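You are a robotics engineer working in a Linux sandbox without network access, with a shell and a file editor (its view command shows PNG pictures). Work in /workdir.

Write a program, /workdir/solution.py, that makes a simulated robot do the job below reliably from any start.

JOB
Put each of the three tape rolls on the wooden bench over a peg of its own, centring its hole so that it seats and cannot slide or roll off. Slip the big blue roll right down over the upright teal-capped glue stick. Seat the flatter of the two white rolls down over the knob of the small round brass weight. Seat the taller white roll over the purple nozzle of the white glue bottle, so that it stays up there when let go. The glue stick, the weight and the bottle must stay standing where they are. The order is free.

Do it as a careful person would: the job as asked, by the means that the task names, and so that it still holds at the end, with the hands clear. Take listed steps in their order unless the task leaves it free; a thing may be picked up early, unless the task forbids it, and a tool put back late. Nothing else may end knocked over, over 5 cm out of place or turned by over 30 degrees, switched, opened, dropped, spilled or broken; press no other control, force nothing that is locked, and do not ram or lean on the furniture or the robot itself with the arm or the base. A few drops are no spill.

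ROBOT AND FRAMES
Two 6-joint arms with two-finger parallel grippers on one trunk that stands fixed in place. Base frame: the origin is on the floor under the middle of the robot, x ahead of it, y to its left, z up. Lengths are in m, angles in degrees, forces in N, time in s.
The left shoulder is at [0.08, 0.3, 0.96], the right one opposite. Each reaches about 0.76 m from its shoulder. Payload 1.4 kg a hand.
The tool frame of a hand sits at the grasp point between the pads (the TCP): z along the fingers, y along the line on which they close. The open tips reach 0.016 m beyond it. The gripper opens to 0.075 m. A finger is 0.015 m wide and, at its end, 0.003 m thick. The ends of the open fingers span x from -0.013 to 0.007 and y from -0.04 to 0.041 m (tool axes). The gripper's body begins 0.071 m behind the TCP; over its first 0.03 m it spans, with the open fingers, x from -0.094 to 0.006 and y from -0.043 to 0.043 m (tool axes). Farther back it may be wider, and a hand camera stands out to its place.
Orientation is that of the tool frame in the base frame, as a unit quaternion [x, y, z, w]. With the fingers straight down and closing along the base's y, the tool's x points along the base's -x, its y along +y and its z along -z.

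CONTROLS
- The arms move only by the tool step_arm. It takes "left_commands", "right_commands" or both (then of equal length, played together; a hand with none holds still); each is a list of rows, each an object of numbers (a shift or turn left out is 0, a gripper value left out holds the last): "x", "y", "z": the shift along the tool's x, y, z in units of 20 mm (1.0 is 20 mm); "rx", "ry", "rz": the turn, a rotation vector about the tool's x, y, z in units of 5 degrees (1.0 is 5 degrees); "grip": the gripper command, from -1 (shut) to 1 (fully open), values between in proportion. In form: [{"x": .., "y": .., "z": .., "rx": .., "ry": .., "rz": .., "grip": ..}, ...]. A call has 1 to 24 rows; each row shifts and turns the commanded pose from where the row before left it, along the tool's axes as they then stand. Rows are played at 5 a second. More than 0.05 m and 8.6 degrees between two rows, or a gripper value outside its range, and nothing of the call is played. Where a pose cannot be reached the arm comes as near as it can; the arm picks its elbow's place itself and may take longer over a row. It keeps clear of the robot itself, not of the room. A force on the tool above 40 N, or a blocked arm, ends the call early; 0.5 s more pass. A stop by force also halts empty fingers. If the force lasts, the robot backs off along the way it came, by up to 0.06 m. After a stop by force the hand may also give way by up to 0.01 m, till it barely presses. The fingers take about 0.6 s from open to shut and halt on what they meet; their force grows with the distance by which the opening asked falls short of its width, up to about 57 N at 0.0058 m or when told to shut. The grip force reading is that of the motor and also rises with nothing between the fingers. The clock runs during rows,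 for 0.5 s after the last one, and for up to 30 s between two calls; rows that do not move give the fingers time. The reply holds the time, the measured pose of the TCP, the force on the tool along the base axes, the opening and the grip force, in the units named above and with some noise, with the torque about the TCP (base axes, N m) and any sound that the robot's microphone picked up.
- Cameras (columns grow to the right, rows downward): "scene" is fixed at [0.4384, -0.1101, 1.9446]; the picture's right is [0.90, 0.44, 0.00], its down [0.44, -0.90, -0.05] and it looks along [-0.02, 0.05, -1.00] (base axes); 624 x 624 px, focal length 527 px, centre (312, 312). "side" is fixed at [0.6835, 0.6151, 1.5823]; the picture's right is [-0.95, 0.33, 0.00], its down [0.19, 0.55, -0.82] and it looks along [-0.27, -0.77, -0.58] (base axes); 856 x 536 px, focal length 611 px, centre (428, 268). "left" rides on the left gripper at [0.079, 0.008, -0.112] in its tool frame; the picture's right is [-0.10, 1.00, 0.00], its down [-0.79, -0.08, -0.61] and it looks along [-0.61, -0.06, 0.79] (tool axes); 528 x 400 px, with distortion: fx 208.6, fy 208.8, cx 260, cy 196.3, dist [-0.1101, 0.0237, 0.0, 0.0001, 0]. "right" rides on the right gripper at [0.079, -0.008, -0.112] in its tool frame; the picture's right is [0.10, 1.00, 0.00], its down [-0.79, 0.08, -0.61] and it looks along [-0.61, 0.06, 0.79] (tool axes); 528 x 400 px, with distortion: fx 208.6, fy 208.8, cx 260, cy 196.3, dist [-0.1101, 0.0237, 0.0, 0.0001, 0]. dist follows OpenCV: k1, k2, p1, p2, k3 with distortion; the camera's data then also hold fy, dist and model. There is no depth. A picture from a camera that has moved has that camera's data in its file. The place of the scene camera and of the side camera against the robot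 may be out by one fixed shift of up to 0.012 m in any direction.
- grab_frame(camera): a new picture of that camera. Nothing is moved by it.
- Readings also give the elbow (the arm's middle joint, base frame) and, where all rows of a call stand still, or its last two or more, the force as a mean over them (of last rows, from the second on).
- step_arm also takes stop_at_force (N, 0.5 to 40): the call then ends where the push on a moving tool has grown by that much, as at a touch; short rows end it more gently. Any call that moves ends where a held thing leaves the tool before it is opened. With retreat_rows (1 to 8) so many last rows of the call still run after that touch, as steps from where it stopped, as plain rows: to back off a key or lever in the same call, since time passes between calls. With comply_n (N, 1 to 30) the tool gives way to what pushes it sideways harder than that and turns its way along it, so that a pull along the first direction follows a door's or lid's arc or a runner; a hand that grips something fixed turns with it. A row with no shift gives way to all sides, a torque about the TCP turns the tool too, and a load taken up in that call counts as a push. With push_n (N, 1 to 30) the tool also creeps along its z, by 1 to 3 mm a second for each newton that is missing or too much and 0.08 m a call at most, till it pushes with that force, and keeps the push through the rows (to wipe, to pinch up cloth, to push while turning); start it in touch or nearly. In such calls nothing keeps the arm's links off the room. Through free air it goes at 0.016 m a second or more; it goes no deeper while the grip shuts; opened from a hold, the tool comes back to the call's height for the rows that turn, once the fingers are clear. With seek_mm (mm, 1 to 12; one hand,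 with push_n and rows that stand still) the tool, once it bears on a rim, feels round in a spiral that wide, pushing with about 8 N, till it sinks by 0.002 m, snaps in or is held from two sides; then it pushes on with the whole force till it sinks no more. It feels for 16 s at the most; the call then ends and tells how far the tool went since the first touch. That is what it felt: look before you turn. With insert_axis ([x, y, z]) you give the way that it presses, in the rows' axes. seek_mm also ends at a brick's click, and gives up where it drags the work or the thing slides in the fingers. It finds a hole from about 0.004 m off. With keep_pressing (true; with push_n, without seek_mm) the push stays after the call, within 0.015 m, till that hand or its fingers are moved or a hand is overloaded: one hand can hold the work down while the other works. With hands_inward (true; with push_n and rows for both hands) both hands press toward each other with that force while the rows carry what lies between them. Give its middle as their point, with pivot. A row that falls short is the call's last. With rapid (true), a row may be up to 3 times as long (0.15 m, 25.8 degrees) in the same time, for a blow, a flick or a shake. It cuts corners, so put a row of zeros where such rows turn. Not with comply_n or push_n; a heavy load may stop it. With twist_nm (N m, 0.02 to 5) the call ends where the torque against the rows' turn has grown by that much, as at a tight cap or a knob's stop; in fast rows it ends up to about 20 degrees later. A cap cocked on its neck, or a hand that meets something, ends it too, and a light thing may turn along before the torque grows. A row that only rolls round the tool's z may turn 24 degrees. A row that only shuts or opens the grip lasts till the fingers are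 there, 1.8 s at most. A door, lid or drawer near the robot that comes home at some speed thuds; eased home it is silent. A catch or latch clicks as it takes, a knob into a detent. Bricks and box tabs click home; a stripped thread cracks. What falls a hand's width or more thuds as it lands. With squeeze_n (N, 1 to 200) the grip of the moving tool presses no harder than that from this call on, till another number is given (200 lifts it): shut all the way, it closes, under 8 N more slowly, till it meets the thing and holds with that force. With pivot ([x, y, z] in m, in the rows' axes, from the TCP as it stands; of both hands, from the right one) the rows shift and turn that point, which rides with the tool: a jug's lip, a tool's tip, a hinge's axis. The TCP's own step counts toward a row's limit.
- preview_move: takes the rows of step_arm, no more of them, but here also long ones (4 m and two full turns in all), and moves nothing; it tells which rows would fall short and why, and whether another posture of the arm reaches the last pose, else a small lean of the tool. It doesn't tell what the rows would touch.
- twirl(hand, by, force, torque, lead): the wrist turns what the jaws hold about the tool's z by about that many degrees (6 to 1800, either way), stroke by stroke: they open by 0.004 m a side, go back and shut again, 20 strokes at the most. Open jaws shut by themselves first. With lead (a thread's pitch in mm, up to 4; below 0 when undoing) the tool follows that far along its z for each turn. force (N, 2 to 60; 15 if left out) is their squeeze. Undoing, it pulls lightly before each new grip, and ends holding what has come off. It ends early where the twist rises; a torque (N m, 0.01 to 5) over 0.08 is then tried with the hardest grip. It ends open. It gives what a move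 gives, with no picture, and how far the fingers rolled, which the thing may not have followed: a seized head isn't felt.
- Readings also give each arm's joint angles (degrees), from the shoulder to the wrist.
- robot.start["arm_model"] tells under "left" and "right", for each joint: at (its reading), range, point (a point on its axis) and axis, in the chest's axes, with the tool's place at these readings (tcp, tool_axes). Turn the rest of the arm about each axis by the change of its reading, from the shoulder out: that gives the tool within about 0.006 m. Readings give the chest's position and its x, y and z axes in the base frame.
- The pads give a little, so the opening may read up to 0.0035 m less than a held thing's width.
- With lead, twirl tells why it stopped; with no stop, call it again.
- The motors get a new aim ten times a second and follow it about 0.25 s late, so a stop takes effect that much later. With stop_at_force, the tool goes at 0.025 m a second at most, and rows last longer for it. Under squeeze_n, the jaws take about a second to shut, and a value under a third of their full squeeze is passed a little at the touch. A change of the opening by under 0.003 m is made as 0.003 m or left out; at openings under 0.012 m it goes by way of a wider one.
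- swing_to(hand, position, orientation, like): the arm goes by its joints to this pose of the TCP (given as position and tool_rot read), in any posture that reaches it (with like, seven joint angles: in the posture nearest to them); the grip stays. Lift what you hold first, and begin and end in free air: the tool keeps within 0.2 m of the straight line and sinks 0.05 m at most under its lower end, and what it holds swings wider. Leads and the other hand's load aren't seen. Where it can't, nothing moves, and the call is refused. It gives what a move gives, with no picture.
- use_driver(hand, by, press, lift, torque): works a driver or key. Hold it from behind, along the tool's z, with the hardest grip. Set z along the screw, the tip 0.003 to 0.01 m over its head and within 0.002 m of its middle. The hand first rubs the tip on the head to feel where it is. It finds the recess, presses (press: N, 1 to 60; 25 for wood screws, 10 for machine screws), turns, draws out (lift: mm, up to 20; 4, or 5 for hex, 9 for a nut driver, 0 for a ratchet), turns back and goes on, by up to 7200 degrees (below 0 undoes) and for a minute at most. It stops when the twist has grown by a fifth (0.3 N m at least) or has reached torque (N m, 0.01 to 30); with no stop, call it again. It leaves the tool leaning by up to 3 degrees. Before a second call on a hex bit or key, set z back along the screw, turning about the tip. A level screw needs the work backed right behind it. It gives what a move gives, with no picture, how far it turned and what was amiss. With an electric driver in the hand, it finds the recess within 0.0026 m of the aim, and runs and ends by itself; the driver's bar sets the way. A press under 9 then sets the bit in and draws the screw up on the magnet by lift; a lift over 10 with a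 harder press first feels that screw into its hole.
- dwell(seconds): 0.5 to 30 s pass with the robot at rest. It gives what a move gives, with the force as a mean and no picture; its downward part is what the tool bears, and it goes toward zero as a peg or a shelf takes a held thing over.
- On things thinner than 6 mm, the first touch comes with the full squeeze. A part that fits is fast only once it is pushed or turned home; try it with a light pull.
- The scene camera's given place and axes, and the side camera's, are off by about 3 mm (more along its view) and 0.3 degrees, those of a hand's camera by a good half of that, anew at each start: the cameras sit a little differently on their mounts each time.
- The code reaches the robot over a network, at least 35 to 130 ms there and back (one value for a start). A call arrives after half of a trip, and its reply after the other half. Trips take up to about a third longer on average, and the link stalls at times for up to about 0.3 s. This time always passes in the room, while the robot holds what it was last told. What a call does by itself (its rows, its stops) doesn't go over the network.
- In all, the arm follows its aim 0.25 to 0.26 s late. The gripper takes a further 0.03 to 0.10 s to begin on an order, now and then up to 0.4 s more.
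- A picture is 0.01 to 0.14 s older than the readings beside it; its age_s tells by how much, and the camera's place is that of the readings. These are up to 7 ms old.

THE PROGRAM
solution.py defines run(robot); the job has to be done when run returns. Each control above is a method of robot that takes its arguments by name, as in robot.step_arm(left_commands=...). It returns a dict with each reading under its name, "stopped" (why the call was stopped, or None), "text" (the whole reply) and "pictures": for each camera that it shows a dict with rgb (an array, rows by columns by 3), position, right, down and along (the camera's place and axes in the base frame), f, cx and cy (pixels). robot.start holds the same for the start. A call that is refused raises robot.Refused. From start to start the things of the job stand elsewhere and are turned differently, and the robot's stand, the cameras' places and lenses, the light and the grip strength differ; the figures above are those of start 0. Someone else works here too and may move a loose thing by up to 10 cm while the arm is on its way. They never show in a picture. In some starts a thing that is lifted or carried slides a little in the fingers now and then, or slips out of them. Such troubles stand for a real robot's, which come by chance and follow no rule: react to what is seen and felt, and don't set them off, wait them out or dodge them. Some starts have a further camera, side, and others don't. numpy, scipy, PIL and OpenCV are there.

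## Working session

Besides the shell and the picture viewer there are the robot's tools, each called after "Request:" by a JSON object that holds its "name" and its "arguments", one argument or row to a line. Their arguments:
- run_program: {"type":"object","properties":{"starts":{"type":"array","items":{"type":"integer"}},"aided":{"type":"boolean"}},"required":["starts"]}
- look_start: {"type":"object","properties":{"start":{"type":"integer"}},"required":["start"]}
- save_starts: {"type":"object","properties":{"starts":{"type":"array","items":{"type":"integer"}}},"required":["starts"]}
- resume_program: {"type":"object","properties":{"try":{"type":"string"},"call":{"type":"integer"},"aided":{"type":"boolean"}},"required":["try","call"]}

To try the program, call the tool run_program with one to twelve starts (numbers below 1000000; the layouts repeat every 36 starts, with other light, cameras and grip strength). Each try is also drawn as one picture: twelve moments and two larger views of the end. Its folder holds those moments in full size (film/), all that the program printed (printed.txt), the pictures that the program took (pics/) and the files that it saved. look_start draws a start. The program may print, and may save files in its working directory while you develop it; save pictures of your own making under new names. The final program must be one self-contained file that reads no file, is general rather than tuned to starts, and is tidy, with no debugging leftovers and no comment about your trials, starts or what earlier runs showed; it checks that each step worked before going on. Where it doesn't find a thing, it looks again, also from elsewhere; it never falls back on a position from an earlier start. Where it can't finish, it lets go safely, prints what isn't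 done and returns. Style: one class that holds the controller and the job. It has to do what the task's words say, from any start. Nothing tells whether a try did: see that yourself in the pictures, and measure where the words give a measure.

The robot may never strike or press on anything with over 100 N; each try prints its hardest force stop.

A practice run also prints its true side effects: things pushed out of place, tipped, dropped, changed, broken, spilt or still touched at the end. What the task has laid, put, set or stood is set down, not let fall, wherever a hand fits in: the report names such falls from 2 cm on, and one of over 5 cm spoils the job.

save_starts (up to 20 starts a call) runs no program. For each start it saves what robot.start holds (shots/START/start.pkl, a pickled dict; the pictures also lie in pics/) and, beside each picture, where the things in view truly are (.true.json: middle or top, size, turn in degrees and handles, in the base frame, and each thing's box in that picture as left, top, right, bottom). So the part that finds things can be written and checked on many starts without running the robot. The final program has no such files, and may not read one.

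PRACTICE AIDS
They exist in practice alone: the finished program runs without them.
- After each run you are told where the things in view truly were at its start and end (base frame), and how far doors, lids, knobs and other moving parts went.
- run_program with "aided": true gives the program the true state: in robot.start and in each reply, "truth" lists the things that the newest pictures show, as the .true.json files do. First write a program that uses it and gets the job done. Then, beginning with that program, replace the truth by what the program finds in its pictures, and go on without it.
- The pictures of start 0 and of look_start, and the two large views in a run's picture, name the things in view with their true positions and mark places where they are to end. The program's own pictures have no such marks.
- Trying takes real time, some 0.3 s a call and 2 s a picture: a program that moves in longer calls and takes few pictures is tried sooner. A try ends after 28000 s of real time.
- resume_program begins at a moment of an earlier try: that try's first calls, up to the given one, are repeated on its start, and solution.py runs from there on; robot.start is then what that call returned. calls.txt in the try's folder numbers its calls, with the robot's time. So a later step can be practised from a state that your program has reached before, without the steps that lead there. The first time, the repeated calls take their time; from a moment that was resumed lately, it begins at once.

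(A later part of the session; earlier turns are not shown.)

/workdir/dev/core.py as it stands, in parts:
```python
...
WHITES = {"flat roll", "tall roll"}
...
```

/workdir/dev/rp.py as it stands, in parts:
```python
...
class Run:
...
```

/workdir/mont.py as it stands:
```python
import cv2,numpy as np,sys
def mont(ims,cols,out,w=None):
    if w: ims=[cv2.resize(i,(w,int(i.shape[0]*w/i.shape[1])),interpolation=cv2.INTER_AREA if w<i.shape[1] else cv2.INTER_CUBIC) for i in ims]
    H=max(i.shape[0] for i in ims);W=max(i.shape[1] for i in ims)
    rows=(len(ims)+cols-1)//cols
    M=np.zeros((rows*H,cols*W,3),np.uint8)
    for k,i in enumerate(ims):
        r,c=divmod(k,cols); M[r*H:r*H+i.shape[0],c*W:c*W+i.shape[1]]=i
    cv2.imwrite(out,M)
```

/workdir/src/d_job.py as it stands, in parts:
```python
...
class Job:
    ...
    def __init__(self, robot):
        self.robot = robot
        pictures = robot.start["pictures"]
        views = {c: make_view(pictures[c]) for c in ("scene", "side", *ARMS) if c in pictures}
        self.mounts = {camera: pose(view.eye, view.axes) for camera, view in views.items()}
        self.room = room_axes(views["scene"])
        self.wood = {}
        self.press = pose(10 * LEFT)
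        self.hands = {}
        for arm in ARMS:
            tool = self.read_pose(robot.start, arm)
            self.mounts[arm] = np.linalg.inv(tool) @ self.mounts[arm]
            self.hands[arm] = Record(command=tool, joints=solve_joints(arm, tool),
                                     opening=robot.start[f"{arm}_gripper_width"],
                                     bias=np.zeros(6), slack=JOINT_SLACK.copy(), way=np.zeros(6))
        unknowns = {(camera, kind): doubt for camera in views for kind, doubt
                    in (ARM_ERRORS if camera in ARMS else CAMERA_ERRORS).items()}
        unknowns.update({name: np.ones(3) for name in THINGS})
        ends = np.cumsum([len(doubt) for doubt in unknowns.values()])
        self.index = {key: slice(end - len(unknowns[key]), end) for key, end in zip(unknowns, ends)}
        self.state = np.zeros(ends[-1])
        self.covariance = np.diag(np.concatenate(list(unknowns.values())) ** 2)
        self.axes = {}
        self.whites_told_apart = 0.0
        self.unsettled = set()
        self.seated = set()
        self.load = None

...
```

```bash
cd /workdir && cat src/c_arm.py; cat build.py; ls dev; ls runs | tail -20
```

```text
# ---------------------------------------------------------------- arms

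def link_frames(arm, joints):
    """The frame at the end of each link; the last is the tool's."""
    frames = [pose(SHOULDER[arm])]
    for i, (axis, link) in enumerate(zip(JOINT_AXES, LINKS)):
        frames.append(frames[-1] @ swivel(axis, joints[..., i]) @ pose(link))
    return np.stack(frames[1:])


def solve_joints(arm, tool):
    """The joint angles for a tool pose, elbow up. Out of reach, it stops at its limit."""
    wrist = tool[..., :3, 3] - tool[..., :3, :3] @ LINKS[5] - SHOULDER[arm]
    yaw = np.arctan2(wrist[..., 1], wrist[..., 0])
    local = turn_about(UP, -yaw) @ tool[..., :3, :3]
    slope = np.arctan2(local[..., 0, 2], local[..., 2, 2]) % (2 * np.pi)
    offset, upper, fore, last = norm(LINKS[:4])
    out = norm(wrist[..., :2]) - offset - last * np.sin(slope)
    up = wrist[..., 2] - last * np.cos(slope)
    cosine = (out ** 2 + up ** 2 - upper ** 2 - fore ** 2) / (2 * upper * fore)
    elbow = np.arccos(np.clip(cosine, -1, np.cos(JOINT_LIMITS[2, 0])))
    shoulder = np.arctan2(out, up) - np.arctan2(fore * np.sin(elbow), upper + fore * np.cos(elbow))
    return np.stack([yaw, shoulder, elbow, slope - shoulder - elbow,
                     -np.arcsin(np.clip(local[..., 1, 2], -1, 1)),
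                     np.arctan2(local[..., 1, 0], local[..., 1, 1])], -1)


def joint_margins(joints):
    return np.minimum(joints - JOINT_LIMITS[:, 0], JOINT_LIMITS[:, 1] - joints)


def overhangs(arm, joints):
    """How far out the tool is from each joint: the joints sag in proportion."""
    ends = link_frames(arm, joints)[..., :2, 3]
    return np.moveaxis(norm(np.roll(ends, 1, axis=0) - ends[-1]), 0, -1)


def hand_parts(opening, mount):
    """The hand as a list of convex parts in the tool frame, each as points with a radius."""
    finger = np.array([(x, opening / 2 + y, z)
                       for z, far, near, thickness in np.r_[FINGER, (FINGER[1:] + FINGER[:-1]) / 2]
                       for x in np.linspace(far, near, int((near - far) / 0.014) + 2)
                       for y in (0, thickness)])
    body = grid(np.linspace(-94, 6, 8), np.linspace(-43, 43, 7), [-71, -88]) * MM
    rails = grid(np.linspace(-94, -20, 6), np.linspace(-36, 36, 6), [-58, -71]) * MM
    motor = np.linspace((-44, 0, -110), (-44, 0, -170), 4) * MM
    bracket = np.linspace(mount[:3, 3] - 20 * MM * mount[:3, 2], motor[1], 9)
    camera = transform(mount, grid([-16, 0, 16], [-13, 13], [-27, -12, 3]) * MM)
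    return [(finger, 0), (finger * [1, -1, 1], 0), (np.r_[body, rails], 0), (motor, 0.034),
            (bracket, 0.013), (camera, 0)]


def arm_parts(frames, opening, mount):
    """The whole arm as such parts, given the frames of its links."""
    upper = np.linspace(-LINKS[1], 0, 7)
    fore = np.linspace(-LINKS[2] - 0.04 * AHEAD, 0, 7)
    wrist = np.array([(0, 0, -74), (0, 0, -37), (0, 0, 0), (-60, 0, 0), (-55, 0, -50)]) * MM
    links = [(1, upper, 0.045), (2, fore, 0.045), (3, wrist, 0.04)]
    links += [(5, points, radius) for points, radius in hand_parts(opening, mount)]
    return [(transform(frames[i], points), radius) for i, points, radius in links]


def rim_points(name):
    shape = SHAPES[name]
    return np.r_[circle(shape.radius, 0, 24), circle(shape.radius, shape.height, 24)]


def block_distance(side, top):
    """The signed distance to the nearest of some blocks, from those to their sides and tops."""
    outside = np.sqrt(np.maximum(side, 0) ** 2 + np.maximum(top, 0) ** 2)
    return (outside + np.minimum(np.maximum(side, top), 0)).min(0)


def before_bench(press, points):
    return (press[:3, 3] - points) @ press[:3, 0] - PRESS_TO_BENCH_EDGE


def press_distance(press, points):
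    u, v, w = ((points - press[:3, 3]) @ press[:3, :3]).T
    depth, width, height = PRESS.T[..., None]
    return block_distance(np.maximum(np.abs(u) - depth, np.abs(v) - width), w - height)


def thing_distance(thing, points):
    x, y, z = (points - thing.foot).T
    radius, height = thing.shape.columns.T[..., None]
    height = height + radius * norm(thing.axis[:2])
    return block_distance(np.sqrt(x * x + y * y) - radius, z - height)


def clearances(parts, things, press):
    """The gap of each part to the bench, to the press and to each thing: [..., part, obstacle].

    Wide gaps are only roughly measured.
    """
    obstacles = [partial(press_distance, press)] + [partial(thing_distance, t) for t in things]
    table = []
    for points, radius in parts:
        clouds = points.reshape(-1, *points.shape[-2:])
        spans = norm(clouds[0] - clouds[0, :, None]).max(1)
        gaps = [np.maximum(clouds[..., 2] - BENCH, before_bench(press, clouds)).min(1)]
        for distance in obstacles:
            gap = distance(clouds[:, spans.argmin()]) - spans.min()
            near = gap - radius < 0.03
            gap[near] = distance(clouds[near].reshape(-1, 3)).reshape(-1, len(spans)).min(1)
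            gaps.append(gap)
        table.append(np.stack(gaps, -1).reshape(*points.shape[:-2], -1) - radius)
    return np.stack(table, -2)


def crowding(gaps):
    """A cost that grows as parts come near to obstacles."""
    costs = 6 * np.exp(-np.maximum(gaps, 0) / (4 * MM)) - 25 * np.minimum(gaps, 0) / MM
    return costs.sum((-1, -2))


def grasps_of(roll, pitches, pinch):
    """Tool poses in the roll's frame, with the fingers pitched forward from straight down."""
    handling, frames = HANDLING[roll], swivel(LEFT, np.pi - pitches)
    tip = frames[:, 2, :3] @ ([FINGER[0, 2], 0, FINGER[0, 0]] - PAD)
    pads = np.outer(handling.tip - tip, UP) + [*pinch, 0]
    return pose(pads) @ frames @ pose(-PAD)


def straight_down():
    return pose(np.outer([0, 0.015, 0.035, 0.06], UP))


def descent(roll, heights):
    """The roll's poses at these heights over its seat.

    Higher up it leans back, which keeps it in reach, and a close fit goes on near side first.
    """
    entering = np.clip(heights / (HANDLING[roll].top - 5 * MM), 0, 1)
    leans = LEAN_PER_HEIGHT * heights + ENTRY_LEAN[roll] * entering
    return pose(np.multiply.outer(heights, UP), turn_about(LEFT, -leans))


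def slanted(radius, leans):
    """Poses of a roll that leans back by these angles and rests on its edge at this radius."""
    return pose(np.outer(radius * np.abs(np.sin(leans)), UP), turn_about(LEFT, -leans))


def cover(view, parts, margin):
    """Marks the pixels that these parts of the robot may take up."""
    for points, radius in parts:
        depth = (points - view.eye) @ view.axes[:, 2]
        ahead = depth > radius + 0.02
        if ahead.any():
            hull = cv2.convexHull(np.int32(np.rint(project(view, points[ahead]))))
            width = 2 * (radius + margin) * view.focal[0] / depth[ahead].mean()
            cv2.fillConvexPoly(view.covered, hull, 1)
            cv2.polylines(view.covered, [hull], True, 1, int(width) + 1)
import sys
parts=[open('/workdir/src/'+n).read().strip('\n') for n in ('a_head.py','b_vision.py','c_arm.py','d_job.py')]
s='\n\n\n'.join(parts)+'\n'
open('/workdir/dev/core.py','w').write(s)
if 'final' not in sys.argv:
    s+='\n\n'+open('/workdir/dev/footer.py').read()
    for a in sys.argv[1:]: s+='\n\n'+open('/workdir/dev/'+a).read()
open('/workdir/solution.py','w').write(s)
core.py
e1.py
e10.py
e11.py
e12.py
e13.py
e14.py
e2.py
e3.py
e4.py
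e5.py
e6.py
e7.py
e8.py
e9.py
ed.py
footer.py
h1.py
h2.py
lg.sh
lib0.py
mv.py
poses4.pkl
q1.py
q2.py
q3.py
q4.py
rel.py
replay.pkl
replay.py
roc.npy
rp.py
rq.py
rs.py
rv.py
sh.py
t1.py
t10.py
t11.py
t12.py
t13.py
t14.py
t15.py
t16.py
t17.py
t18.py
t19.py
t2.py
t20.py
t21.py
t3.py
t4.py
t5.py
t6.py
t7.py
t8.py
t9.py
tr.py
vis0.py
x1.py
x2.py
x3.py
x4.py
x5.py
019_start18
019_start19
019_start20
019_start21
019_start22
019_start23
019_start24
019_start25
020_start116
020_start50
020_start51
020_start52
020_start53
020_start54
020_start55
020_start56
020_start57
020_start58
020_start59
020_start60
```

```bash
cd /workdir && cat src/b_vision.py; cat dev/footer.py
```

```text
# ---------------------------------------------------------------- pictures

def make_view(picture):
    u, _, vt = np.linalg.svd(np.array([picture[k] for k in ("right", "down", "along")], float).T)
    dist = picture.get("dist")
    rgb = np.ascontiguousarray(picture["rgb"], np.uint8)
    return Record(rgb=rgb, eye=np.array(picture["position"], float), axes=u @ vt,
                  focal=np.array([picture["f"], picture.get("fy", picture["f"])], float),
                  centre=np.array([picture["cx"], picture["cy"]], float) - 0.5,
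                  dist=np.zeros(5) if dist is None else np.array(dist, float),
                  covered=np.zeros(rgb.shape[:2], np.uint8))


def distort(view, xy):
    k1, k2, p1, p2, k3 = view.dist
    x, y = xy[..., 0], xy[..., 1]
    r2 = x * x + y * y
    gain = 1 + r2 * (k1 + r2 * (k2 + r2 * k3))
    bent = [x * gain + 2 * p1 * x * y + p2 * (r2 + 2 * x * x),
            y * gain + 2 * p2 * x * y + p1 * (r2 + 2 * y * y)]
    return np.stack(bent, -1) * view.focal + view.centre


def undistort(view, pixels):
    xy = (pixels - view.centre) / view.focal
    for _ in range(25):
        xy = xy + 0.8 * (pixels - distort(view, xy)) / view.focal
    return xy


def project(view, points):
    local = (points - view.eye) @ view.axes
    return distort(view, np.clip(local[..., :2] / np.maximum(local[..., 2:], 1e-4), -3, 3))


def in_camera(view, point, covariance):
    return (point - view.eye) @ view.axes, view.axes.T @ covariance @ view.axes


def pixel_values(image, pixels):
    index = np.rint(pixels).astype(int)
    return image[index[..., 1].clip(0, image.shape[0] - 1),
                 index[..., 0].clip(0, image.shape[1] - 1)]


def in_sight(view, points, others=()):
    """Which points lie in the picture, hidden neither by the robot nor by the other things."""
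    pixels = project(view, points)
    seen = ((pixels > 3) & (pixels < np.array(view.covered.shape[::-1]) - 4)).all(-1)
    seen &= pixel_values(view.covered, pixels) == 0
    for other in others:
        seen &= ~hides(other, view.eye, points)
    return seen


def wood_colour(view, things):
    """The colour of the bench top in this picture, if enough of it shows."""
    points = grid(np.arange(0.42, 0.68, 0.01), np.arange(-0.25, 0.3, 0.01), [BENCH])
    colours = pixel_values(view.rgb, project(view, points[in_sight(view, points, things)]))
    colours = colours[colours[:, 0] < 250]
    return np.median(colours, axis=0) + 1.0 if len(colours) > 60 else None


def analyse(view, wood):
    """Adds maps of colour and of edge strength to a view; the bench sets the white balance."""
    def above(value, low, high):
        return np.clip((value - low) / (high - low), 0, 1)

    image = view.rgb.astype(np.float32)
    view.lab = cv2.GaussianBlur(cv2.cvtColor(image / 255, cv2.COLOR_RGB2Lab), (0, 0), 0.6)
    view.lab *= np.float32([1, 1.5, 1.5])
    image = cv2.GaussianBlur(image, (0, 0), 0.7)
    r, g, b = cv2.split(image * np.float32(1 if wood is None else [200, 165, 135] / wood) + 4)
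    view.colours = {
        "blue": above(b / r, 1.25, 1.5) * above(b / g, 1.15, 1.3) * above(g / r, 0.95, 1.1),
        "teal": above(g / r, 1.2, 1.45) * above(b / r, 1.1, 1.3) * above(g / b, 0.8, 0.9),
        "purple": above(b / g, 1.2, 1.45) * above(r / g, 1.05, 1.2),
        "brass": above(g / b, 1.45, 1.75) * above(r / g, 0.95, 1.05),
        "green": above(g / r, 0.95, 1.03) * above(g / b, 1.0, 1.08) * above(-r, -140, -115),
        "white": above(b / r, 0.71, 0.77) * above(r / b, 0.8, 0.9) * above(g, 75, 105),
    }
    dx, dy = (cv2.Sobel(view.lab, -1, *order) / 8 for order in ((1, 0), (0, 1)))
    slopes = [norm(dx * np.float32(np.cos(a)) + dy * np.float32(np.sin(a)))
              for a in np.arange(8) * np.pi / 8]
    view.edges = np.stack([cv2.GaussianBlur(s / (s + 4), (0, 0), 0.6) for s in slopes])


def straight_edges(view):
    """The straight edges in a view, each as the rays (camera axes) to its two ends."""
    height, width = view.covered.shape
    cx, cy = view.centre
    span = undistort(view, np.array([[0, cy], [width - 1, cy], [cx, 0], [cx, height - 1]]))
    low, high, step = span.min(0), span.max(0), 1 / (1.3 * view.focal[0])
    plane = np.stack(np.meshgrid(*(np.arange(low[i], high[i], step) for i in (0, 1))), -1)
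    grey = cv2.remap(cv2.cvtColor(view.rgb, cv2.COLOR_RGB2GRAY), np.float32(distort(view, plane)),
                     None, cv2.INTER_CUBIC, borderMode=cv2.BORDER_REPLICATE)
    ends = cv2.createLineSegmentDetector().detect(grey)[0]
    ends = np.zeros((0, 2, 2)) if ends is None else ends.reshape(-1, 2, 2).astype(float)
    ends = ends[norm(ends[:, 0] - ends[:, 1]) > 16] * step + low
    share = np.linspace(0.1, 0.9, 5)[:, None]
    along = distort(view, ends[:, :1] * share + ends[:, 1:] * (1 - share))
    ends = ends[pixel_values(view.covered, along).mean(1) < 0.3]
    return unit(np.concatenate([ends, np.ones((len(ends), 2, 1))], -1))


def room_axes(view):
    """The directions along which the furniture's edges run, from an overhead view."""
    rays = straight_edges(view) @ view.axes.T
    run = np.diff(rays[..., :2] / rays[..., 2:], axis=1)[:, 0]
    tried = np.arange(-45, 45, 0.1) * DEG
    miss = (np.arctan2(run[:, 1], run[:, 0]) - tried[:, None] + 45 * DEG) % (90 * DEG) - 45 * DEG
    return turn_about(UP, tried[(np.exp(-(miss / DEG) ** 2) @ norm(run)).argmax()])


def square_to_room(view, room, doubt):
    """The turn of the camera that lines its straight edges up with the room, and its covariance."""
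    ends = straight_edges(view)
    normal, middle = np.cross(ends[:, 0], ends[:, 1]), unit(ends.sum(1))
    noise = np.hypot(0.002, 1.2 / (norm(normal) * view.focal[0]) ** 1.5)
    rows, axes, prior = np.arange(len(ends)), view.axes, np.eye(3) / (5 * DEG) ** 2
    for slack in np.r_[np.geomspace(max(doubt, 0.5 * DEG), 0.15 * DEG, 14), 0, 0, 0]:
        planes = unit(normal) @ axes.T
        lever = np.sqrt(np.maximum(1 - (middle @ axes.T @ room) ** 2, 1e-4))
        misses = planes @ room / lever
        nearest = np.abs(misses).argmin(1)
        miss, lever = misses[rows, nearest], lever[rows, nearest]
        slope = np.cross(planes, room.T[nearest]) / lever[:, None]
        sigma = np.hypot(noise, slack)
        weight = (lever > 0.2) / (sigma * (1 + (miss / sigma / 2) ** 2)) ** 2
        information = (slope.T * weight) @ slope + prior
        pull = slope.T @ (weight * miss) + prior @ turn_of(axes @ view.axes.T)
        axes = turn(-np.linalg.solve(information, pull)) @ axes
    if (np.abs(miss) < 3 * noise).sum() < 20:
        return None
    return turn_of(axes @ view.axes.T), 4 * np.linalg.inv(information)


def outline(view, thing):
    """Points and tangents along the thing's silhouette and sharp edges, as the view sees them."""
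    profile, frame = thing.shape.profile, tilt_to(thing.axis)
    eye = (view.eye - thing.foot) @ frame
    out, bearing = max(np.hypot(eye[0], eye[1]), 1e-6), np.arctan2(eye[1], eye[0])
    distance = norm(eye - profile[:, 1].mean() * UP)
    spacing = 1.5 * max(distance, 0.08) / view.focal[0]
    sides = np.diff(profile[:, :2], axis=0)
    normals = unit(sides[:, ::-1] * [1, -1])
    points, tangents = [], []
    for i, (r, z, kind) in enumerate(profile[:-1]):
        if r > 0 and kind != FAINT:
            ring = circle(r, z, max(8, int(2 * np.pi * r / spacing)))
            toward = np.stack([ring[:, :2] @ eye[:2] / r - r, eye[2] - ring[:, 2]]) / distance
            before, after = normals[[i - 1, i]] @ toward > 0.035
            ring = ring[before | after if kind == SHARP else before != after]
            points.append(ring)
            tangents.append(np.cross(UP, ring) / r)
        if normals[i, 0] > 0.3:
            cosine = (r - normals[i, 1] / normals[i, 0] * (eye[2] - z)) / out
            count = round(norm(sides[i]) * out / distance / spacing)
            if abs(cosine) < 1 and count:
                section = profile[i, :2] + np.outer((np.arange(count) + 0.5) / count, sides[i])
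                for a in bearing + np.arccos(cosine) * np.array([-1, 1]):
                    plane = np.array([[np.cos(a), np.sin(a), 0], UP])
                    points.append(section @ plane)
                    tangents.append(np.tile(unit(sides[i]) @ plane, (count, 1)))
    points = np.concatenate(points) @ frame.T + thing.foot
    shown = ~hides(thing, view.eye, points)
    return points[shown], np.concatenate(tangents)[shown] @ frame.T


def picture_normals(view, points, tangents):
    along = unit(project(view, points + 0.1 * MM * tangents) - project(view, points))
    return along[:, ::-1] * [1, -1]


def crossing_rates(view, points, normals):
    """By how many pixels the points move along their normals for a shift along each axis."""
    motion = project(view, points + 1e-5 * np.eye(3)[:, None]) - project(view, points)
    return (motion * normals).sum(-1).T / 1e-5


def visible_outline(view, thing, others):
    """The outline's points in sight, their normals in the picture, and their share of it."""
    points, tangents = outline(view, thing)
    seen = in_sight(view, points, others)
    share = seen.sum() / max(len(seen), 1)
    return points[seen], picture_normals(view, points[seen], tangents[seen]), share


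def visible_paint(view, thing, others):
    """Points that show the thing's colour: those on its top and sides that face the camera."""
    frame, paint = tilt_to(thing.axis), thing.shape.paint
    points = np.concatenate([circle(r, z, 20) for r, z, _ in paint]) @ frame.T + thing.foot
    normals = np.concatenate([circle(TOP - face, face, 20) for face in paint[:, 2]])
    points = points[(normals @ frame.T * unit(view.eye - points)).sum(1) > 0.4]
    return points[in_sight(view, points, [thing, *others])]


def nearest_edges(view, pixels, normals, reach):
    """How far along each normal the picture has an edge (pixels), its strength and its weight."""
    steps = np.arange(-round(2 * reach) - 2, round(2 * reach) + 3) / 2
    lines = pixels[:, None] + normals[:, None] * steps[:, None]
    across = (normals[:, ::-1] * [1, -1])[:, None]
    shades = sum(cv2.remap(view.lab, np.float32(lines + k * across), None, cv2.INTER_CUBIC,
                           borderMode=cv2.BORDER_REPLICATE) for k in (-1, 0, 1)) / 3
    slope, steps = norm(shades[:, 2:] - shades[:, :-2]), steps[2:-2]
    before, at, after = slope[:, :-2], slope[:, 1:-1], slope[:, 2:]
    merit = np.where((at >= before) & (at > after), at * np.exp(-(steps / reach) ** 2), 0)
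    best = np.arange(len(pixels)), merit.argmax(1)
    bend = np.minimum(before[best] - 2 * at[best] + after[best], -1e-6)
    miss = steps[best[1]] + np.clip(0.25 * (before[best] - after[best]) / bend, -0.5, 0.5)
    strength = at[best] * (merit[best] > 0)
    return miss, strength, (np.minimum(strength / 6, 1) / (1 + (3 * miss / reach) ** 2) / 0.4) ** 2


def find_fingers(view, tool, opening):
    """Where the hand's own picture shows its grasp point, and the covariance. None if unclear."""
    corners = (FINGERTIP + opening / 2 * LEFT) * np.array([[[1, 1, 1]], [[1, -1, 1]]])
    starts, sides = corners[:, :-1], np.diff(corners, axis=1)
    points = transform(tool, np.linspace(starts + sides / 8, starts + sides * 7 / 8, 4))
    tangents = np.broadcast_to(unit(sides) @ tool[:3, :3].T, points.shape)
    points, shift = points.reshape(-1, 3), np.zeros(3)
    normals = picture_normals(view, points, tangents.reshape(-1, 3))
    slope = crossing_rates(view, points, normals)
    for reach in (7, 7, 5, 4, 3, 2, 1.5, 1.5):
        miss, strength, weight = nearest_edges(view, project(view, points + shift), normals, reach)
        covariance = np.linalg.inv((slope.T * weight) @ slope + np.eye(3) / MM ** 2)
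        shift += covariance @ slope.T @ (weight * miss)
    if np.mean((np.abs(miss) < 0.6) & (strength > 3)) < 0.7:
        return None
    ray = unit(tool[:3, 3] - view.eye)
    return tool[:3, 3] + shift, covariance + (0.05 * np.eye(3) + 4 * np.outer(ray, ray)) * MM ** 2


def rough_fit(view, thing, spread, others):
    """Shifts the thing, within the covariance spread, to where edges and colour agree best."""
    points, normals, _ = visible_outline(view, thing, others)
    if len(points) < 12:
        return thing
    points, normals = (a[::1 + len(points) // 120] for a in (points, normals))
    motion = crossing_rates(view, points, normals)
    root = 3.3 * np.linalg.cholesky(spread)
    squares, directions = np.linalg.eigh(root.T @ motion.T @ motion @ root / len(points))
    counts = np.minimum(np.sqrt(np.maximum(squares, 0)) / 0.8 + 0.5, [3, 18, 24]).astype(int)
    trials = grid(*(np.arange(-n, n + 1) / max(n, 1) for n in counts))
    trials = trials[norm(trials) <= 1.01]
    shifts = (trials @ (root @ directions).T)[:, None]
    slant = np.rint(np.arctan2(normals[:, 1], normals[:, 0]) * 8 / np.pi).astype(int) % 8
    moved = project(view, points + shifts)
    merit = sum(pixel_values(view.edges[k], moved[:, slant == k]).sum(1) for k in range(8))
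    merit = merit / len(points) - 0.04 * norm(trials) ** 2
    paint = visible_paint(view, thing, others)
    if len(paint):
        colour = view.colours[thing.shape.colour]
        merit += 0.4 * pixel_values(colour, project(view, paint + shifts)).mean(1)
    return placed(thing.name, thing.foot + shifts[merit.argmax(), 0], thing.axis)


def fit(view, guess, spread, others=(), tilt_doubt=1e-4, slack=2 * MM):
    """Fits a thing's outline to the picture near a guess. None if too little of it is in sight.

    The result also has its covariance, the share of its outline in sight, the share of that
    which lies on edges (support), how well its colour matches, and whether it counts as found.
    """
    thing = rough_fit(view, guess, spread, others)
    start = thing.foot
    prior = np.eye(5) / tilt_doubt ** 2
    prior[:3, :3] = np.linalg.inv(4 * spread + np.eye(3) * slack ** 2)
    for reach in (4, 3.3, 2.7, 2, 2, 2):
        points, normals, share = visible_outline(view, thing, others)
        if len(points) < 16 or share < 0.2:
            return None
        ray = points.mean(0) - view.eye
        pixel = norm(ray) / view.focal[0]
        leeway = max(thing.shape.roughness / pixel, 0.75)
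        miss, strength, weight = nearest_edges(view, project(view, points), normals, reach * leeway)
        slope, hinges = crossing_rates(view, points, normals), tilt_to(thing.axis)[:, :2]
        slope = np.hstack([slope, np.cross(points - thing.foot, slope) @ hinges])
        covariance = np.linalg.inv((slope.T * weight) @ slope + prior)
        gone = np.r_[thing.foot - start, np.cross(guess.axis, thing.axis) @ hinges]
        step = covariance @ (slope.T @ (weight * miss) - prior @ gone)
        thing = placed(thing.name, thing.foot + step[:3], turn(hinges @ step[3:]) @ thing.axis)
    paint = project(view, visible_paint(view, thing, others))
    colours = pixel_values(view.colours[thing.shape.colour], paint)
    size_doubt = np.hypot(0.15 * pixel, 0.8 * thing.shape.roughness)
    thing.covariance = (covariance[:3, :3] + np.eye(3) * (0.2 * pixel) ** 2
                        + np.outer(ray, ray) * (size_doubt / thing.shape.radius) ** 2)
    thing.share = share
    thing.support = np.mean((np.abs(miss) < leeway) * np.clip(strength - 1, 0, 1))
    thing.match = colours.mean() if len(colours) else 0.0
    chance = (9 - 6 * thing.match) * leeway / len(points)
    thing.found = thing.support > 0.65 - 0.03 * thing.match + chance
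    return thing


def fits_askew(view, guess, others):
    """The good fits of a roll that may lean on something, or lie on top of it."""
    shape, fits = guess.shape, []
    ray = guess.foot + guess.axis * shape.height / 2 - view.eye
    spread = np.diag([7 * MM, 7 * MM, 5 * MM]) ** 2
    for tilt, count, height in ((0, 1, 0), (0, 1, 0.02), (15, 6, 0), (32, 10, 0)):
        middle = BENCH + height + shape.height / 2 + shape.radius * np.sin(tilt * DEG)
        middle = view.eye + ray * np.clip((middle - view.eye[2]) / ray[2], 0.8, 1.2)
        for axis in circle(np.sin(tilt * DEG), np.cos(tilt * DEG), count):
            start = placed(guess.name, middle - axis * shape.height / 2, axis)
            fits.append(fit(view, start, spread, others, 8 * DEG))
    return [f for f in fits if f and f.support > 0.76 and f.share > 0.6]


def search(view, name):
    """Places on the bench where a thing's colour shows in about its form, best first."""
    shape = SHAPES[name]
    colour = view.colours[shape.colour] * (view.covered == 0)
    colour[[0, -1]], colour[:, [0, -1]] = 0, 0
    feet = grid(np.arange(0.3, 0.95, 0.004), np.arange(-0.5, 0.6, 0.004), [BENCH])
    radius, level, _ = shape.paint[0]
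    for count, least in ((4, 0.2), (16, 0.45)):
        merit = pixel_values(colour, project(view, feet[:, None] + circle(radius, level, count)))
        feet, merit = feet[merit.mean(1) > least], merit.mean(1)[merit.mean(1) > least]
    blanks = [circle(shape.radius + 8 * MM, level, 16)]
    if name in PEG_OF:
        blanks.append(circle(0.6 * shape.profile[0, 0], level, 8))
    for blank in blanks:
        merit = merit - 0.6 * pixel_values(colour, project(view, feet[:, None] + blank)).mean(1)
    guesses = []
    while len(feet) and merit.max() > 0.2 and len(guesses) < 8:
        foot = feet[merit.argmax()]
        guesses.append(placed(name, foot))
        apart = norm(feet - foot) > 0.025
        feet, merit = feet[apart], merit[apart]
    return guesses


def find_press(view, room):
    """The middle of the screw press, from the front of its dark green base. None if unseen."""
    step = 2 * MM
    xs, ys = np.arange(0.45, 1.1, step), np.arange(-0.6, 0.6, step)
    points = grid(xs, ys, [BENCH]) @ room.T
    seen = in_sight(view, points).reshape(len(xs), len(ys))
    pixels = project(view, points).reshape(len(xs), len(ys), 2)
    green = np.float32((2 * pixel_values(view.colours["green"], pixels) - 1) * seen)
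    light = np.where(seen, np.log(pixel_values(view.lab, pixels)[..., 0] + 40), np.nan)
    ahead, across = np.float32(np.nan_to_num(np.gradient(light)))
    rim = 15
    area, front, sides = np.zeros((3, rim + 35, round(2 * PRESS[0, 1] / step) + 1), np.float32)
    area[:rim], area[rim:], front[rim], sides[rim:, 0], sides[rim:, -1] = -1, 1, -100, -100, 100
    merit = sum(cv2.matchTemplate(image, pattern, cv2.TM_CCORR)
                for image, pattern in ((green, area), (ahead, front), (across, sides)))
    i, j = np.unravel_index(merit.argmax(), merit.shape)
    if merit[i, j] < 0.3 * area.size:
        return None
    return room @ [xs[i + rim] + PRESS[0, 0], ys[j] + PRESS[0, 1], BENCH]
import pickle, time, traceback, copy
np.set_printoptions(precision=1, suppress=True, linewidth=200)
NAMES={"blue roll":"masking tape","glue stick":"glue stick","flat roll":"narrow tape roll","weight":"brass paper weight","tall roll":"medium tape roll","bottle":"glue bottle"}
LOG=[]
def log(*a): LOG.append(' '.join(str(x) for x in a))
class Spy:
    def __init__(s,robot):
        s.r=robot; s.Refused=robot.Refused; s.start=robot.start; s.calls=[]; s.truth={}; s.n=0; s.t=0; s.pics=0; s.note('start',{},robot.start)
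    def note(s,fn,k,r):
        c=dict(r); c['pictures']={n:{a:b for a,b in p.items() if a!='rgb'} for n,p in (r.get('pictures') or {}).items()}
        s.calls.append((fn,k,c)); s.t=r.get('t',s.t)
        for x in r.get('truth') or []: s.truth[x['name']]=x
    def __getattr__(s,fn):
        def f(**k):
            s.n+=1; s.pics+=fn=='grab_frame'
            try: r=getattr(s.r,fn)(**k)
            except s.Refused as e:
                s.calls.append((fn,k,{'refused':str(e)})); raise
            s.note(fn,k,r); return r
        return f
_fit=fit
FITS=[]
def fit(view,guess,*a,**k):
    r=_fit(view,guess,*a,**k); FITS.append((guess,r)); return r
class Dev(Job):
    moves=[]
    snaps=[]
    hook=None
    def err(s,t):
        x=s.robot.truth.get(NAMES[t.name])
        return '' if x is None else str(((t.foot+t.axis*t.shape.height/2-x['centre'])*1e3).round(1))
    def take_view(s,c):
        s.view=super().take_view(c); return s.view
    def fuse(s,view,measure,seen,noise):
        v,_,sp=s.expect(measure); d=seen-v; m=d@np.linalg.inv(sp+noise)@d
        s.chi.append('%.0f'%m); return super().fuse(view,measure,seen,noise)
    def look(s,camera,wanted=()):
        s.snaps.append((s.robot.n+1,camera,list(wanted),copy.deepcopy({k:v for k,v in s.__dict__.items() if k not in ('robot','view')})))
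        FITS.clear(); s.chi=[]; sight=super().look(camera,wanted); seen=sight.seen
        last={g.name:r for g,r in FITS}
        if s.load: last[s.load.name]=max([r for g,r in FITS if r and g.name==s.load.name],key=lambda r:r.support,default=None)
        log('#%d'%s.robot.n,'look',camera,' '.join('%s%s:%.2f/%.1f/%.1f'%('' if n in seen else '!',n[:4],r.support,r.match,r.share) for n,r in last.items() if r).replace('0.','.'),'chi',','.join(s.chi))
        if s.load and s.load.arm==camera:
            g=np.linalg.inv(s.load.grasp); c=s.carried(); o=''
            if PEG_OF[c.name] in s.axes:
                p=s.thing(PEG_OF[c.name]); o='rel %s'%((c.foot-p.foot)*1e3)+(' err %s %s'%(s.err(c),s.err(p)) if s.robot.truth else '')
            log('      inhand',g[:3,3]*1e3,'pitch %.1f side %.1f tilt %.1f'%(np.arctan2(-g[0,2],-g[2,2])/DEG,g[1,2]/DEG,tilt_of(c.axis)/DEG),o)
        if Dev.hook: Dev.hook(s,seen)
        return sight
    def follow(s,arm,tools,*a,**k):
        h=s.hands[arm]; q0=h.joints; c0=solve_joints(arm,h.command); t0=s.tool(arm); want=s.postures(arm,tools)[0][-1]
        super().follow(arm,tools,*a,**k)
        e=(link_frames(arm,h.joints)[-1]-link_frames(arm,want)[-1])[:3,3]; Y=turn_about(UP,h.joints[0])
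        s.moves.append((s.robot.n,arm,q0,c0,want,h.joints,solve_joints(arm,h.command),s.load.name if s.load else None))
        log('#%d'%s.robot.n,'move',arm,len(tools),(tools[-1]-t0)[:3,3]@Y*1e3,'off',e@Y*1e3)
    def send(s,arm,rows,*a,**o):
        try: super().send(arm,rows,*a,**o)
        finally:
            if 'grip' in rows[0]: log('#%d'%s.robot.n,'grip',arm,rows[0],s.hands[arm].opening)
    def choose(s,names):
        t=time.time(); p=super().choose(names)
        if p: log('PLAN',p.name,p.arm,'cost %.1f pitch %.0f heading %.0f'%(p.cost,np.arccos(-p.hold[2,2])/DEG,np.arctan2(-p.hold[0,1],p.hold[1,1])/DEG),'%.1fs'%(time.time()-t),[(t.name[:4],s.err(t)) for t in s.things()] if s.robot.truth else '')
        return p
    def attempt(s,step,*a):
        log('STEP',step.__name__); ok=super().attempt(step,*a)
        if not ok: log('FAILED',step.__name__); print('  at call',s.robot.n,step.__name__)
        return ok
def run(robot):
    spy=Spy(robot); t=time.time()
    try:
        job=Dev(spy); job.work()
    except Exception:
        print(traceback.format_exc()[-1500:])
    finally:
        print('calls',spy.n,'pics',spy.pics,'t',spy.t,'real %.0f'%(time.time()-t))
        open('log.txt','w').write('\n'.join(LOG)+'\n')
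        pickle.dump((spy.calls,Dev.moves,Dev.snaps),open('calls.pkl','wb'))
```

```bash
cd /workdir && cat dev/lg.sh | head -30; python3 dev/lg.sh 020_start116 0 56 | cut -c1-260; cat dev/sh.py | head -60
```

```text
#!/usr/bin/env python3
# condensed log: lg.sh run from to [f = full]
import sys,re
run=sys.argv[1]; a,b=(int(x) for x in (sys.argv[2:4] or (0,9999))); n=0; full='f' in sys.argv; keep=(); out=''
P={'blue':'glue','flat':'weig','tall':'bott'}
for l in open(f'/workdir/runs/{run}/log.txt'):
    m=re.match(r'#(\d+)',l)
    if m: n=int(m.group(1))
    if l.startswith('PLAN'): keep=(l[5:9],P[l[5:9]]); l=l.split('[')[0]
    if not a<=n<=b: continue
    if ' look ' in l and not full and keep:
        w=l.split(); l=' '.join([w[0],w[2]]+[x for x in w[3:] if x.lstrip('!')[:4] in keep]+([w[-1]] if re.search(r'\d\d',w[-1]) and 'chi' in l else []))
    l=re.sub(r' +',' ',l.rstrip()).replace('[ ','[').replace(' ]',']').replace('/1.0/1.0','').replace('/1.0','/1').replace('right','R').replace('left','L').replace(' move','').replace('inhand','in').replace('pitch ','p').replace('side ','s').replace('tilt ','t')
    l=re.sub(r'(?<!\d)0\.(?=\d)','.',l)
    out+=(l if l.startswith(' in') else '\n'+l)
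print(out)

#1 look scene blue:.90 weig:.90/.8/1 glue:.88/.9/1 bott:.98 tall:.28/.4/1 chi 0,0,0,0,0,0
STEP lift
#2 L 16 [0. 0. 120.] off [.5 .5 2.3]
STEP park
#3 L 10 [-124.1 -1.9 67.7] off [-.7 -.2 -2.3]
STEP lift
#4 R 16 [0. 0. 120.] off [-0. -.2 1.1]
STEP park
#5 R 10 [-127.5 .3 73.7] off [-.3 -.5 -1.7]
#6 look L blue:.82/.9/1 !tall:.47 !glue:.87/.0/.5 weig:.83/.9/1 !flat:.21/.0/1 bott:.83/.6/1 chi 6,1,4,2,1
#7 look R !flat:.52/.9/1 tall:.68/.8/1 !bott:.58/.5/1 !glue:.95/.0/.4 !blue:.36/.5/1 chi 0,4,2
#8 look scene tall:1.00 weig:.87/.8/1 bott:1.00 glue:.89/.9/1 blue:.90 flat:1.00 chi 1,7,0,0,0,0
STEP park
STEP park
PLAN blue roll L cost 50.7 p51 heading 5 43.6s
STEP pick
#9 grip L {'grip': .1200000000000001} .0418
#11 L 24 [412.1 7.6 -114.2] off [.8 2.1 -1.2]
#12 L blue:.86 glue:.75/.9/1
#13 L 4 [4.6 -4.1 -27.1] off [-.7 .9 -.5]
#14 L blue:.93 glue:.78/.9/1
#15 L 4 [.8 -1.4 -24.9] off [-1.4 .4 .9]
#16 L blue:.98/1/.9 glue:.65/.9/1 1,12,1,0
#17 L 2 [2. .2 -11.1] off [1.3 -.1 -.8]
#18 grip L {'grip': -1.0} .0186
#19 L 5 [0. 0. 35.] off [-5. -.4 -12.3]
#20 L glue:.74/.9/1 blue:.91/1/.8 in [15.6 -45.6 12.2] p51.1 s.3 t2.5 rel [-47. 183.4 21.9] err [4.8 2. .4] [6.4 2.7 .4]
STEP seat
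#21 scene glue:.91/.9/1
#23 L 22 [7.1 -157.3 112.6] off [-1.2 -2.2 -7.8]
#24 L glue:.86 blue:.97/1/.8 in [15.6 -45.6 12.2] p51.1 s.3 t24.7 rel [-97.5 32.6 127.8] err [5.6 1.5 -.8] [6.3 3.1 .5]
#25 L 9 [84. 10.7 7.8] off [-.6 .2 -.5]
#26 L glue:.80/.9/.6 blue:.96/1/.8 in [15.1 -43.5 13.3] p51.0 s.2 t25.7 rel [-13.4 14. 135.] err [7.3 2.8 -.6] [6.2 3. .6]
#27 L 2 [.8 -1.6 -11.5] off [-.3 1.7 2.2]
#28 L 2 [.5 -2.1 -8.6] off [-.9 2. -.6]
#29 L 1 [1. -2.2 .4] off [-.3 -.5 -3.2]
#30 L glue:.76/1/.7 blue:.90/1/.8 in [15.1 -43.5 13.3] p51.0 s.2 t22.9 rel [-14.4 12.1 113.6] err [6.9 2.9 -.7] [6.1 3. .6]
#31 L 1 [.1 .1 3.5] off [-.1 -.4 -.6]
#32 L glue:.89/.9/.8 blue:.91/1/.8 in [15.1 -43.5 13.3] p51.0 s.2 t23.1 rel [-14.3 12.4 116.9] err [7. 3.3 -.5] [6.2 3. .6]
#33 L 8 [.8 0. -21.3] off [.3 -.5 .4]
#34 L 5 [2.6 1.8 -39.2] off [.6 -.7 .2]
#35 L 4 [1.1 1.5 -27.8] off [-.6 -.2 -1.9]
#36 L 2 [1.2 .6 -10.2] off [-1.1 .1 -2.1]
#37 grip L {'grip': -.28} .0268
#38 L 18 [0. 0. 143.] off [1.1 .8 13.9]
#39 L
STEP park
#41 L 27 [-457.1 170.2 3.] off [1.4 0. 2.3]
#42 scene glue:.77/.9/1 blue:.87/1/.9 1,1,0,10,2,0
STEP park
STEP park
PLAN tall roll R cost 7.9 p78 heading 12 3.5s
STEP pick
#43 grip R {'grip': .8666666666666669} .07
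#44 R 20 [327.2 55.9 -119.8] off [.8 .9 .3]
#45 R !tall:.32/.7/.6 bott:.74/.9/1 3,1,10,0,2,2
FAILED pick
STEP lift
#46 R 5 [0. 0. 40.] off [-1.3 -.2 -1.]
STEP park
#47 R 20 [-281.1 -196.6 79.7] off [-.3 -.1 1.5]
#48 scene tall:1.00 bott:.98 0,1,1,15,0,0
STEP park
STEP park
PLAN tall roll R cost 8.1 p78 heading 12 2.5s
STEP pick
#49 grip R {'grip': .8666666666666669} .07
#50 R 21 [349.2 49.9 -112.8] off [-1.5 -.1 -5.]
#51 R !tall:.29/.7/1 bott:.76/.9/1
FAILED pick
STEP lift
#52 R 6 [0. 0. 40.] off [.7 -.4 .7]
STEP park
#53 R 20 [-287. -201.6 75.2] off [-.7 .8 .3]
#54 scene tall:1.00 bott:1.00 0,1,1,13,0,0
STEP park
STEP park
PLAN tall roll R cost 8.1 p78 heading 12 1.1s
STEP pick
#55 grip R {'grip': .8666666666666669} .07
#56 R 21 [349.3 48.8 -111.6] off [.6 .2 -3.2]
import sys; sys.path+=['/workdir/dev']
from rp import *
ims=[]; mode=sys.argv[1]
for a in sys.argv[2:]:
    if '_' in a: r=Run(a.replace('_','_start')); continue
    j=r.look(int(a))
    if 'v' in mode: print(' '.join(' '.join(LOG).split()))
    box=(185,90,150,150) if 'z' in mode else (110,50,300,200) if 'm' in mode else None
    ims.append(draw(j,3 if 'z' in mode else 2 if 'm' in mode else 1,box,'n' not in mode))
mont(ims,min(len(ims),4 if 'z' in mode else 3),'/workdir/v/a.png',400 if 'z' in mode else 528)
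```

```bash
cd /workdir && export OMP_NUM_THREADS=1 && python3 dev/sh.py fv 020_116 45 51 57 && cat dev/rp.py
```

```text
#45 look right !tall:.32/.7/.6 weig:.83/.9/.5 bott:.74/.9/1.0 blue:.99/1.0/.9 glue:.93/.8/.7 chi 3,1,10,0,2,2
#51 look right !tall:.29/.7/1.0 weig:.72/.9/.4 bott:.76/.9/1.0 blue:.99/1.0/.9 glue:.95/.8/.7 chi 0,1,1,1,5,1
#57 look right !tall:.41/1.0/.7 !weig:.67/.9/.4 bott:.72/.9/1.0 blue:.99/1.0/.9 glue:.97/.8/.7 chi 1,1,0,0,1
import sys,os,glob,copy; sys.path+=['/workdir']
from solution import *
import solution as S
from mont import *
class Refused(Exception): pass
class Run:
    def __init__(s,name):
        s.dir='/workdir/runs/'+name; d=pickle.load(open(s.dir+'/calls.pkl','rb')); s.calls,s.moves=d[:2]; s.snaps={x[0]:x[1:] for x in d[2]} if len(d)>2 else {}
        files=[f for f in sorted(glob.glob(s.dir+'/pics/*.png'),key=lambda f:int(os.path.basename(f).split('_')[0])) if not os.path.basename(f).startswith('000')]
        s.file=dict(zip([i for i,c in enumerate(s.calls) if c[0]=='grab_frame'],files))
        s.Refused=Refused; s.i=0; s.start=s.reply(0)
    def reply(s,i):
        r=copy.deepcopy(s.calls[i][2])
        for c,p in r['pictures'].items(): p['rgb']=cv2.imread(s.file[i] if i else f'{s.dir}/pics/000_{c}.png')[...,::-1]
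        return r
    def nxt(s,**k): s.i+=1; return s.reply(s.i)
    step_arm=grab_frame=nxt
    def job(s,n):
        cam,wanted,d=s.snaps[n]; j=Dev.__new__(Dev); j.__dict__.update(copy.deepcopy(d)); s.i=n-1
        j.__dict__.setdefault('unsettled',d.get('released'))
        if j.load and not hasattr(j.load,'pinched'):
            k=n
            while any(m<k for m in s.snaps) and s.snaps[max(m for m in s.snaps if m<k)][2]['load']: k=max(m for m in s.snaps if m<k)
            g=s.snaps[k][2]['load'].grasp.copy(); j.load.pinched=transform(g,PAD[None])[0]
        j.robot=Spy(s); j.robot.n=n-1; j.chi=[]
        for c in s.calls[:n+1]:
            for x in c[2].get('truth') or []: j.robot.truth[x['name']]=x
        return j,cam,wanted
    def look(s,n):
        j,cam,w=s.job(n); LOG.clear(); j.seen=j.look(cam,w).seen; Dev.snaps.clear(); return j
def draw(j,zoom=1,box=None,dots=True):
    v=j.view; im=v.rgb[...,::-1]
    x0,y0,w,h=box or (0,0,im.shape[1],im.shape[0])
    im=cv2.resize(cv2.copyMakeBorder(im,200,200,200,200,0)[y0+200:y0+h+200,x0+200:x0+w+200],None,fx=zoom,fy=zoom,interpolation=cv2.INTER_CUBIC)
    if dots:
      for t in j.things()+([j.carried()] if j.load else []):
        P,N,_=visible_outline(v,t,[o for o in j.screens(t.name) if o.name!=t.name])
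        for p in project(v,P)[::1 if zoom>2 else 2]: cv2.circle(im,tuple(np.int32(((p+.5-[x0,y0])*zoom-.5)*16)),16 if zoom>2 else 8,(0,255,0) if t.name in j.seen else (0,0,255),-1,cv2.LINE_AA,4)
    cv2.putText(im,str(j.robot.n),(4,16),0,.5,(255,0,255),1)
    return im
if __name__=='__main__':
    r=Run(sys.argv[1]); mode=sys.argv[2]; ims=[]
    for n in map(int,sys.argv[3:]):
        j=r.look(n)
        if 'v' in mode: print('\n'.join(LOG))
        ims.append(draw(j,4,(190,100,130,130) if j.view.camera=='right' else (200,100,130,130),'n' not in mode) if 'z' in mode else draw(j,dots='n' not in mode))
    mont(ims,min(3,len(ims)),'/workdir/v/a.png',520 if len(ims)>2 else None)
```

View /workdir/v/a.png

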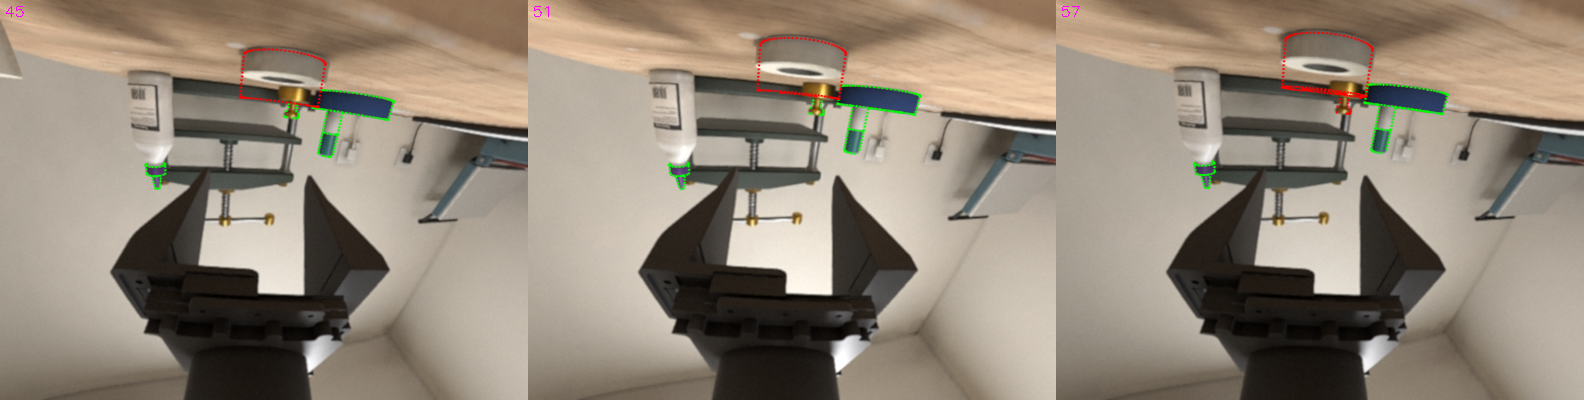

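```bash
cd /workdir && export OMP_NUM_THREADS=1 && cat > dev/w1.py <<'E'
import sys; sys.path+=['/workdir/dev']
from rp import *
r=Run(sys.argv[1].replace('_','_start'))
for x in r.calls[0][2].get('truth') or []: print(x['name'],np.array(x['centre'])*1e3)
for n in sorted(r.snaps):
    cam,w,d=r.snaps[n]
    print(n,cam,'%.2f'%d['whites_told_apart'],{k[:4]:(d['state'][d['index'][k]]*1e3) for k in sorted(WHITES) if k in d['axes']})
E
python3 dev/w1.py 020_116 | head -40; python3 dev/sh.py fv 020_116 6 7 8
```

```text
masking tape [686. 238. 892.]
glue stick [729.  54. 928.]
narrow tape roll [552. -97. 886.]
brass paper weight [743. -13. 902.]
medium tape roll [ 542. -259.  892.]
glue bottle [ 758. -222.  967.]
light pad [710. 510. 888.]
right press bench drawer [708. 133. 741.]
light pad key [620. 662. 897.]
1 scene 0.00 {}
6 left 0.00 {'flat': array([ 537.3, -258.6,  833.9]), 'tall': array([554.4, -87.8, 880. ])}
7 right 0.00 {'flat': array([ 543.4, -263.3,  833.9]), 'tall': array([560.1, -92.4, 880. ])}
8 scene 0.00 {'flat': array([ 540.4, -265.7,  834. ]), 'tall': array([557.1, -94.6, 880. ])}
12 left 0.00 {'flat': array([ 540.4, -266.2,  833.8]), 'tall': array([557. , -94.9, 880. ])}
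14 left 0.00 {'flat': array([ 543.3, -266.6,  834. ]), 'tall': array([559.9, -95.1, 880. ])}
16 left 0.00 {'flat': array([ 543. , -266.5,  834. ]), 'tall': array([559.7, -95. , 880. ])}
20 left 0.00 {'flat': array([ 542.8, -266.4,  834.1]), 'tall': array([559.6, -94.8, 880. ])}
21 scene 0.00 {'flat': array([ 542.7, -266.4,  834.1]), 'tall': array([559.5, -94.9, 880. ])}
24 left 0.00 {'flat': array([ 542.9, -266.4,  834. ]), 'tall': array([559.7, -94.8, 880. ])}
26 left 0.00 {'flat': array([ 542.9, -266.2,  834. ]), 'tall': array([559.5, -94.7, 880. ])}
30 left 0.00 {'flat': array([ 542.7, -266.1,  833.8]), 'tall': array([559.5, -94.6, 880. ])}
32 left 0.00 {'flat': array([ 542.7, -266. ,  833.8]), 'tall': array([559.4, -94.6, 880. ])}
39 left 0.00 {'flat': array([ 542.5, -266. ,  833.8]), 'tall': array([559.3, -94.5, 880. ])}
42 scene 0.00 {'flat': array([ 542.6, -266. ,  833.8]), 'tall': array([559.4, -94.5, 880. ])}
45 right 0.00 {'flat': array([ 550.3, -265.6,  833.6]), 'tall': array([567. , -94.2, 880. ])}
48 scene 0.00 {'flat': array([ 550.6, -265.9,  833.7]), 'tall': array([567.2, -94.5, 880. ])}
51 right 0.00 {'flat': array([ 550.7, -265.8,  833.6]), 'tall': array([567.3, -94.4, 880. ])}
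54 scene 0.00 {'flat': array([ 550.4, -265.7,  833.6]), 'tall': array([567.2, -94.2, 880. ])}
57 right 0.00 {'flat': array([ 550.5, -265.7,  833.4]), 'tall': array([567.2, -94.2, 880. ])}
60 scene 0.00 {'flat': array([ 550.5, -265.8,  833.5]), 'tall': array([567.2, -94.3, 880. ])}
63 right 0.00 {'flat': array([ 550.6, -265.8,  833.4]), 'tall': array([567.2, -94.3, 880. ])}
66 scene 0.00 {'flat': array([ 550.6, -265.7,  833.4]), 'tall': array([567.2, -94.3, 880. ])}
69 right 0.00 {'flat': array([ 550.6, -265.8,  833.3]), 'tall': array([567.3, -94.3, 880. ])}
72 scene 0.00 {'flat': array([ 550.5, -265.8,  833.5]), 'tall': array([567.2, -94.3, 880. ])}
#6 look left blue:.82/.9/1.0 !tall:.47/1.0/1.0 !glue:.87/.0/.5 weig:.83/.9/1.0 !flat:.21/.0/1.0 bott:.83/.6/1.0 chi 6,1,4,2,1
#7 look right !flat:.52/.9/1.0 tall:.68/.8/1.0 !bott:.58/.5/1.0 !glue:.95/.0/.4 !blue:.36/.5/1.0 chi 0,4,2
#8 look scene tall:1.00/1.0/1.0 weig:.87/.8/1.0 bott:1.00/1.0/1.0 glue:.89/.9/1.0 blue:.90/1.0/1.0 flat:1.00/1.0/1.0 chi 1,7,0,0,0,0
```

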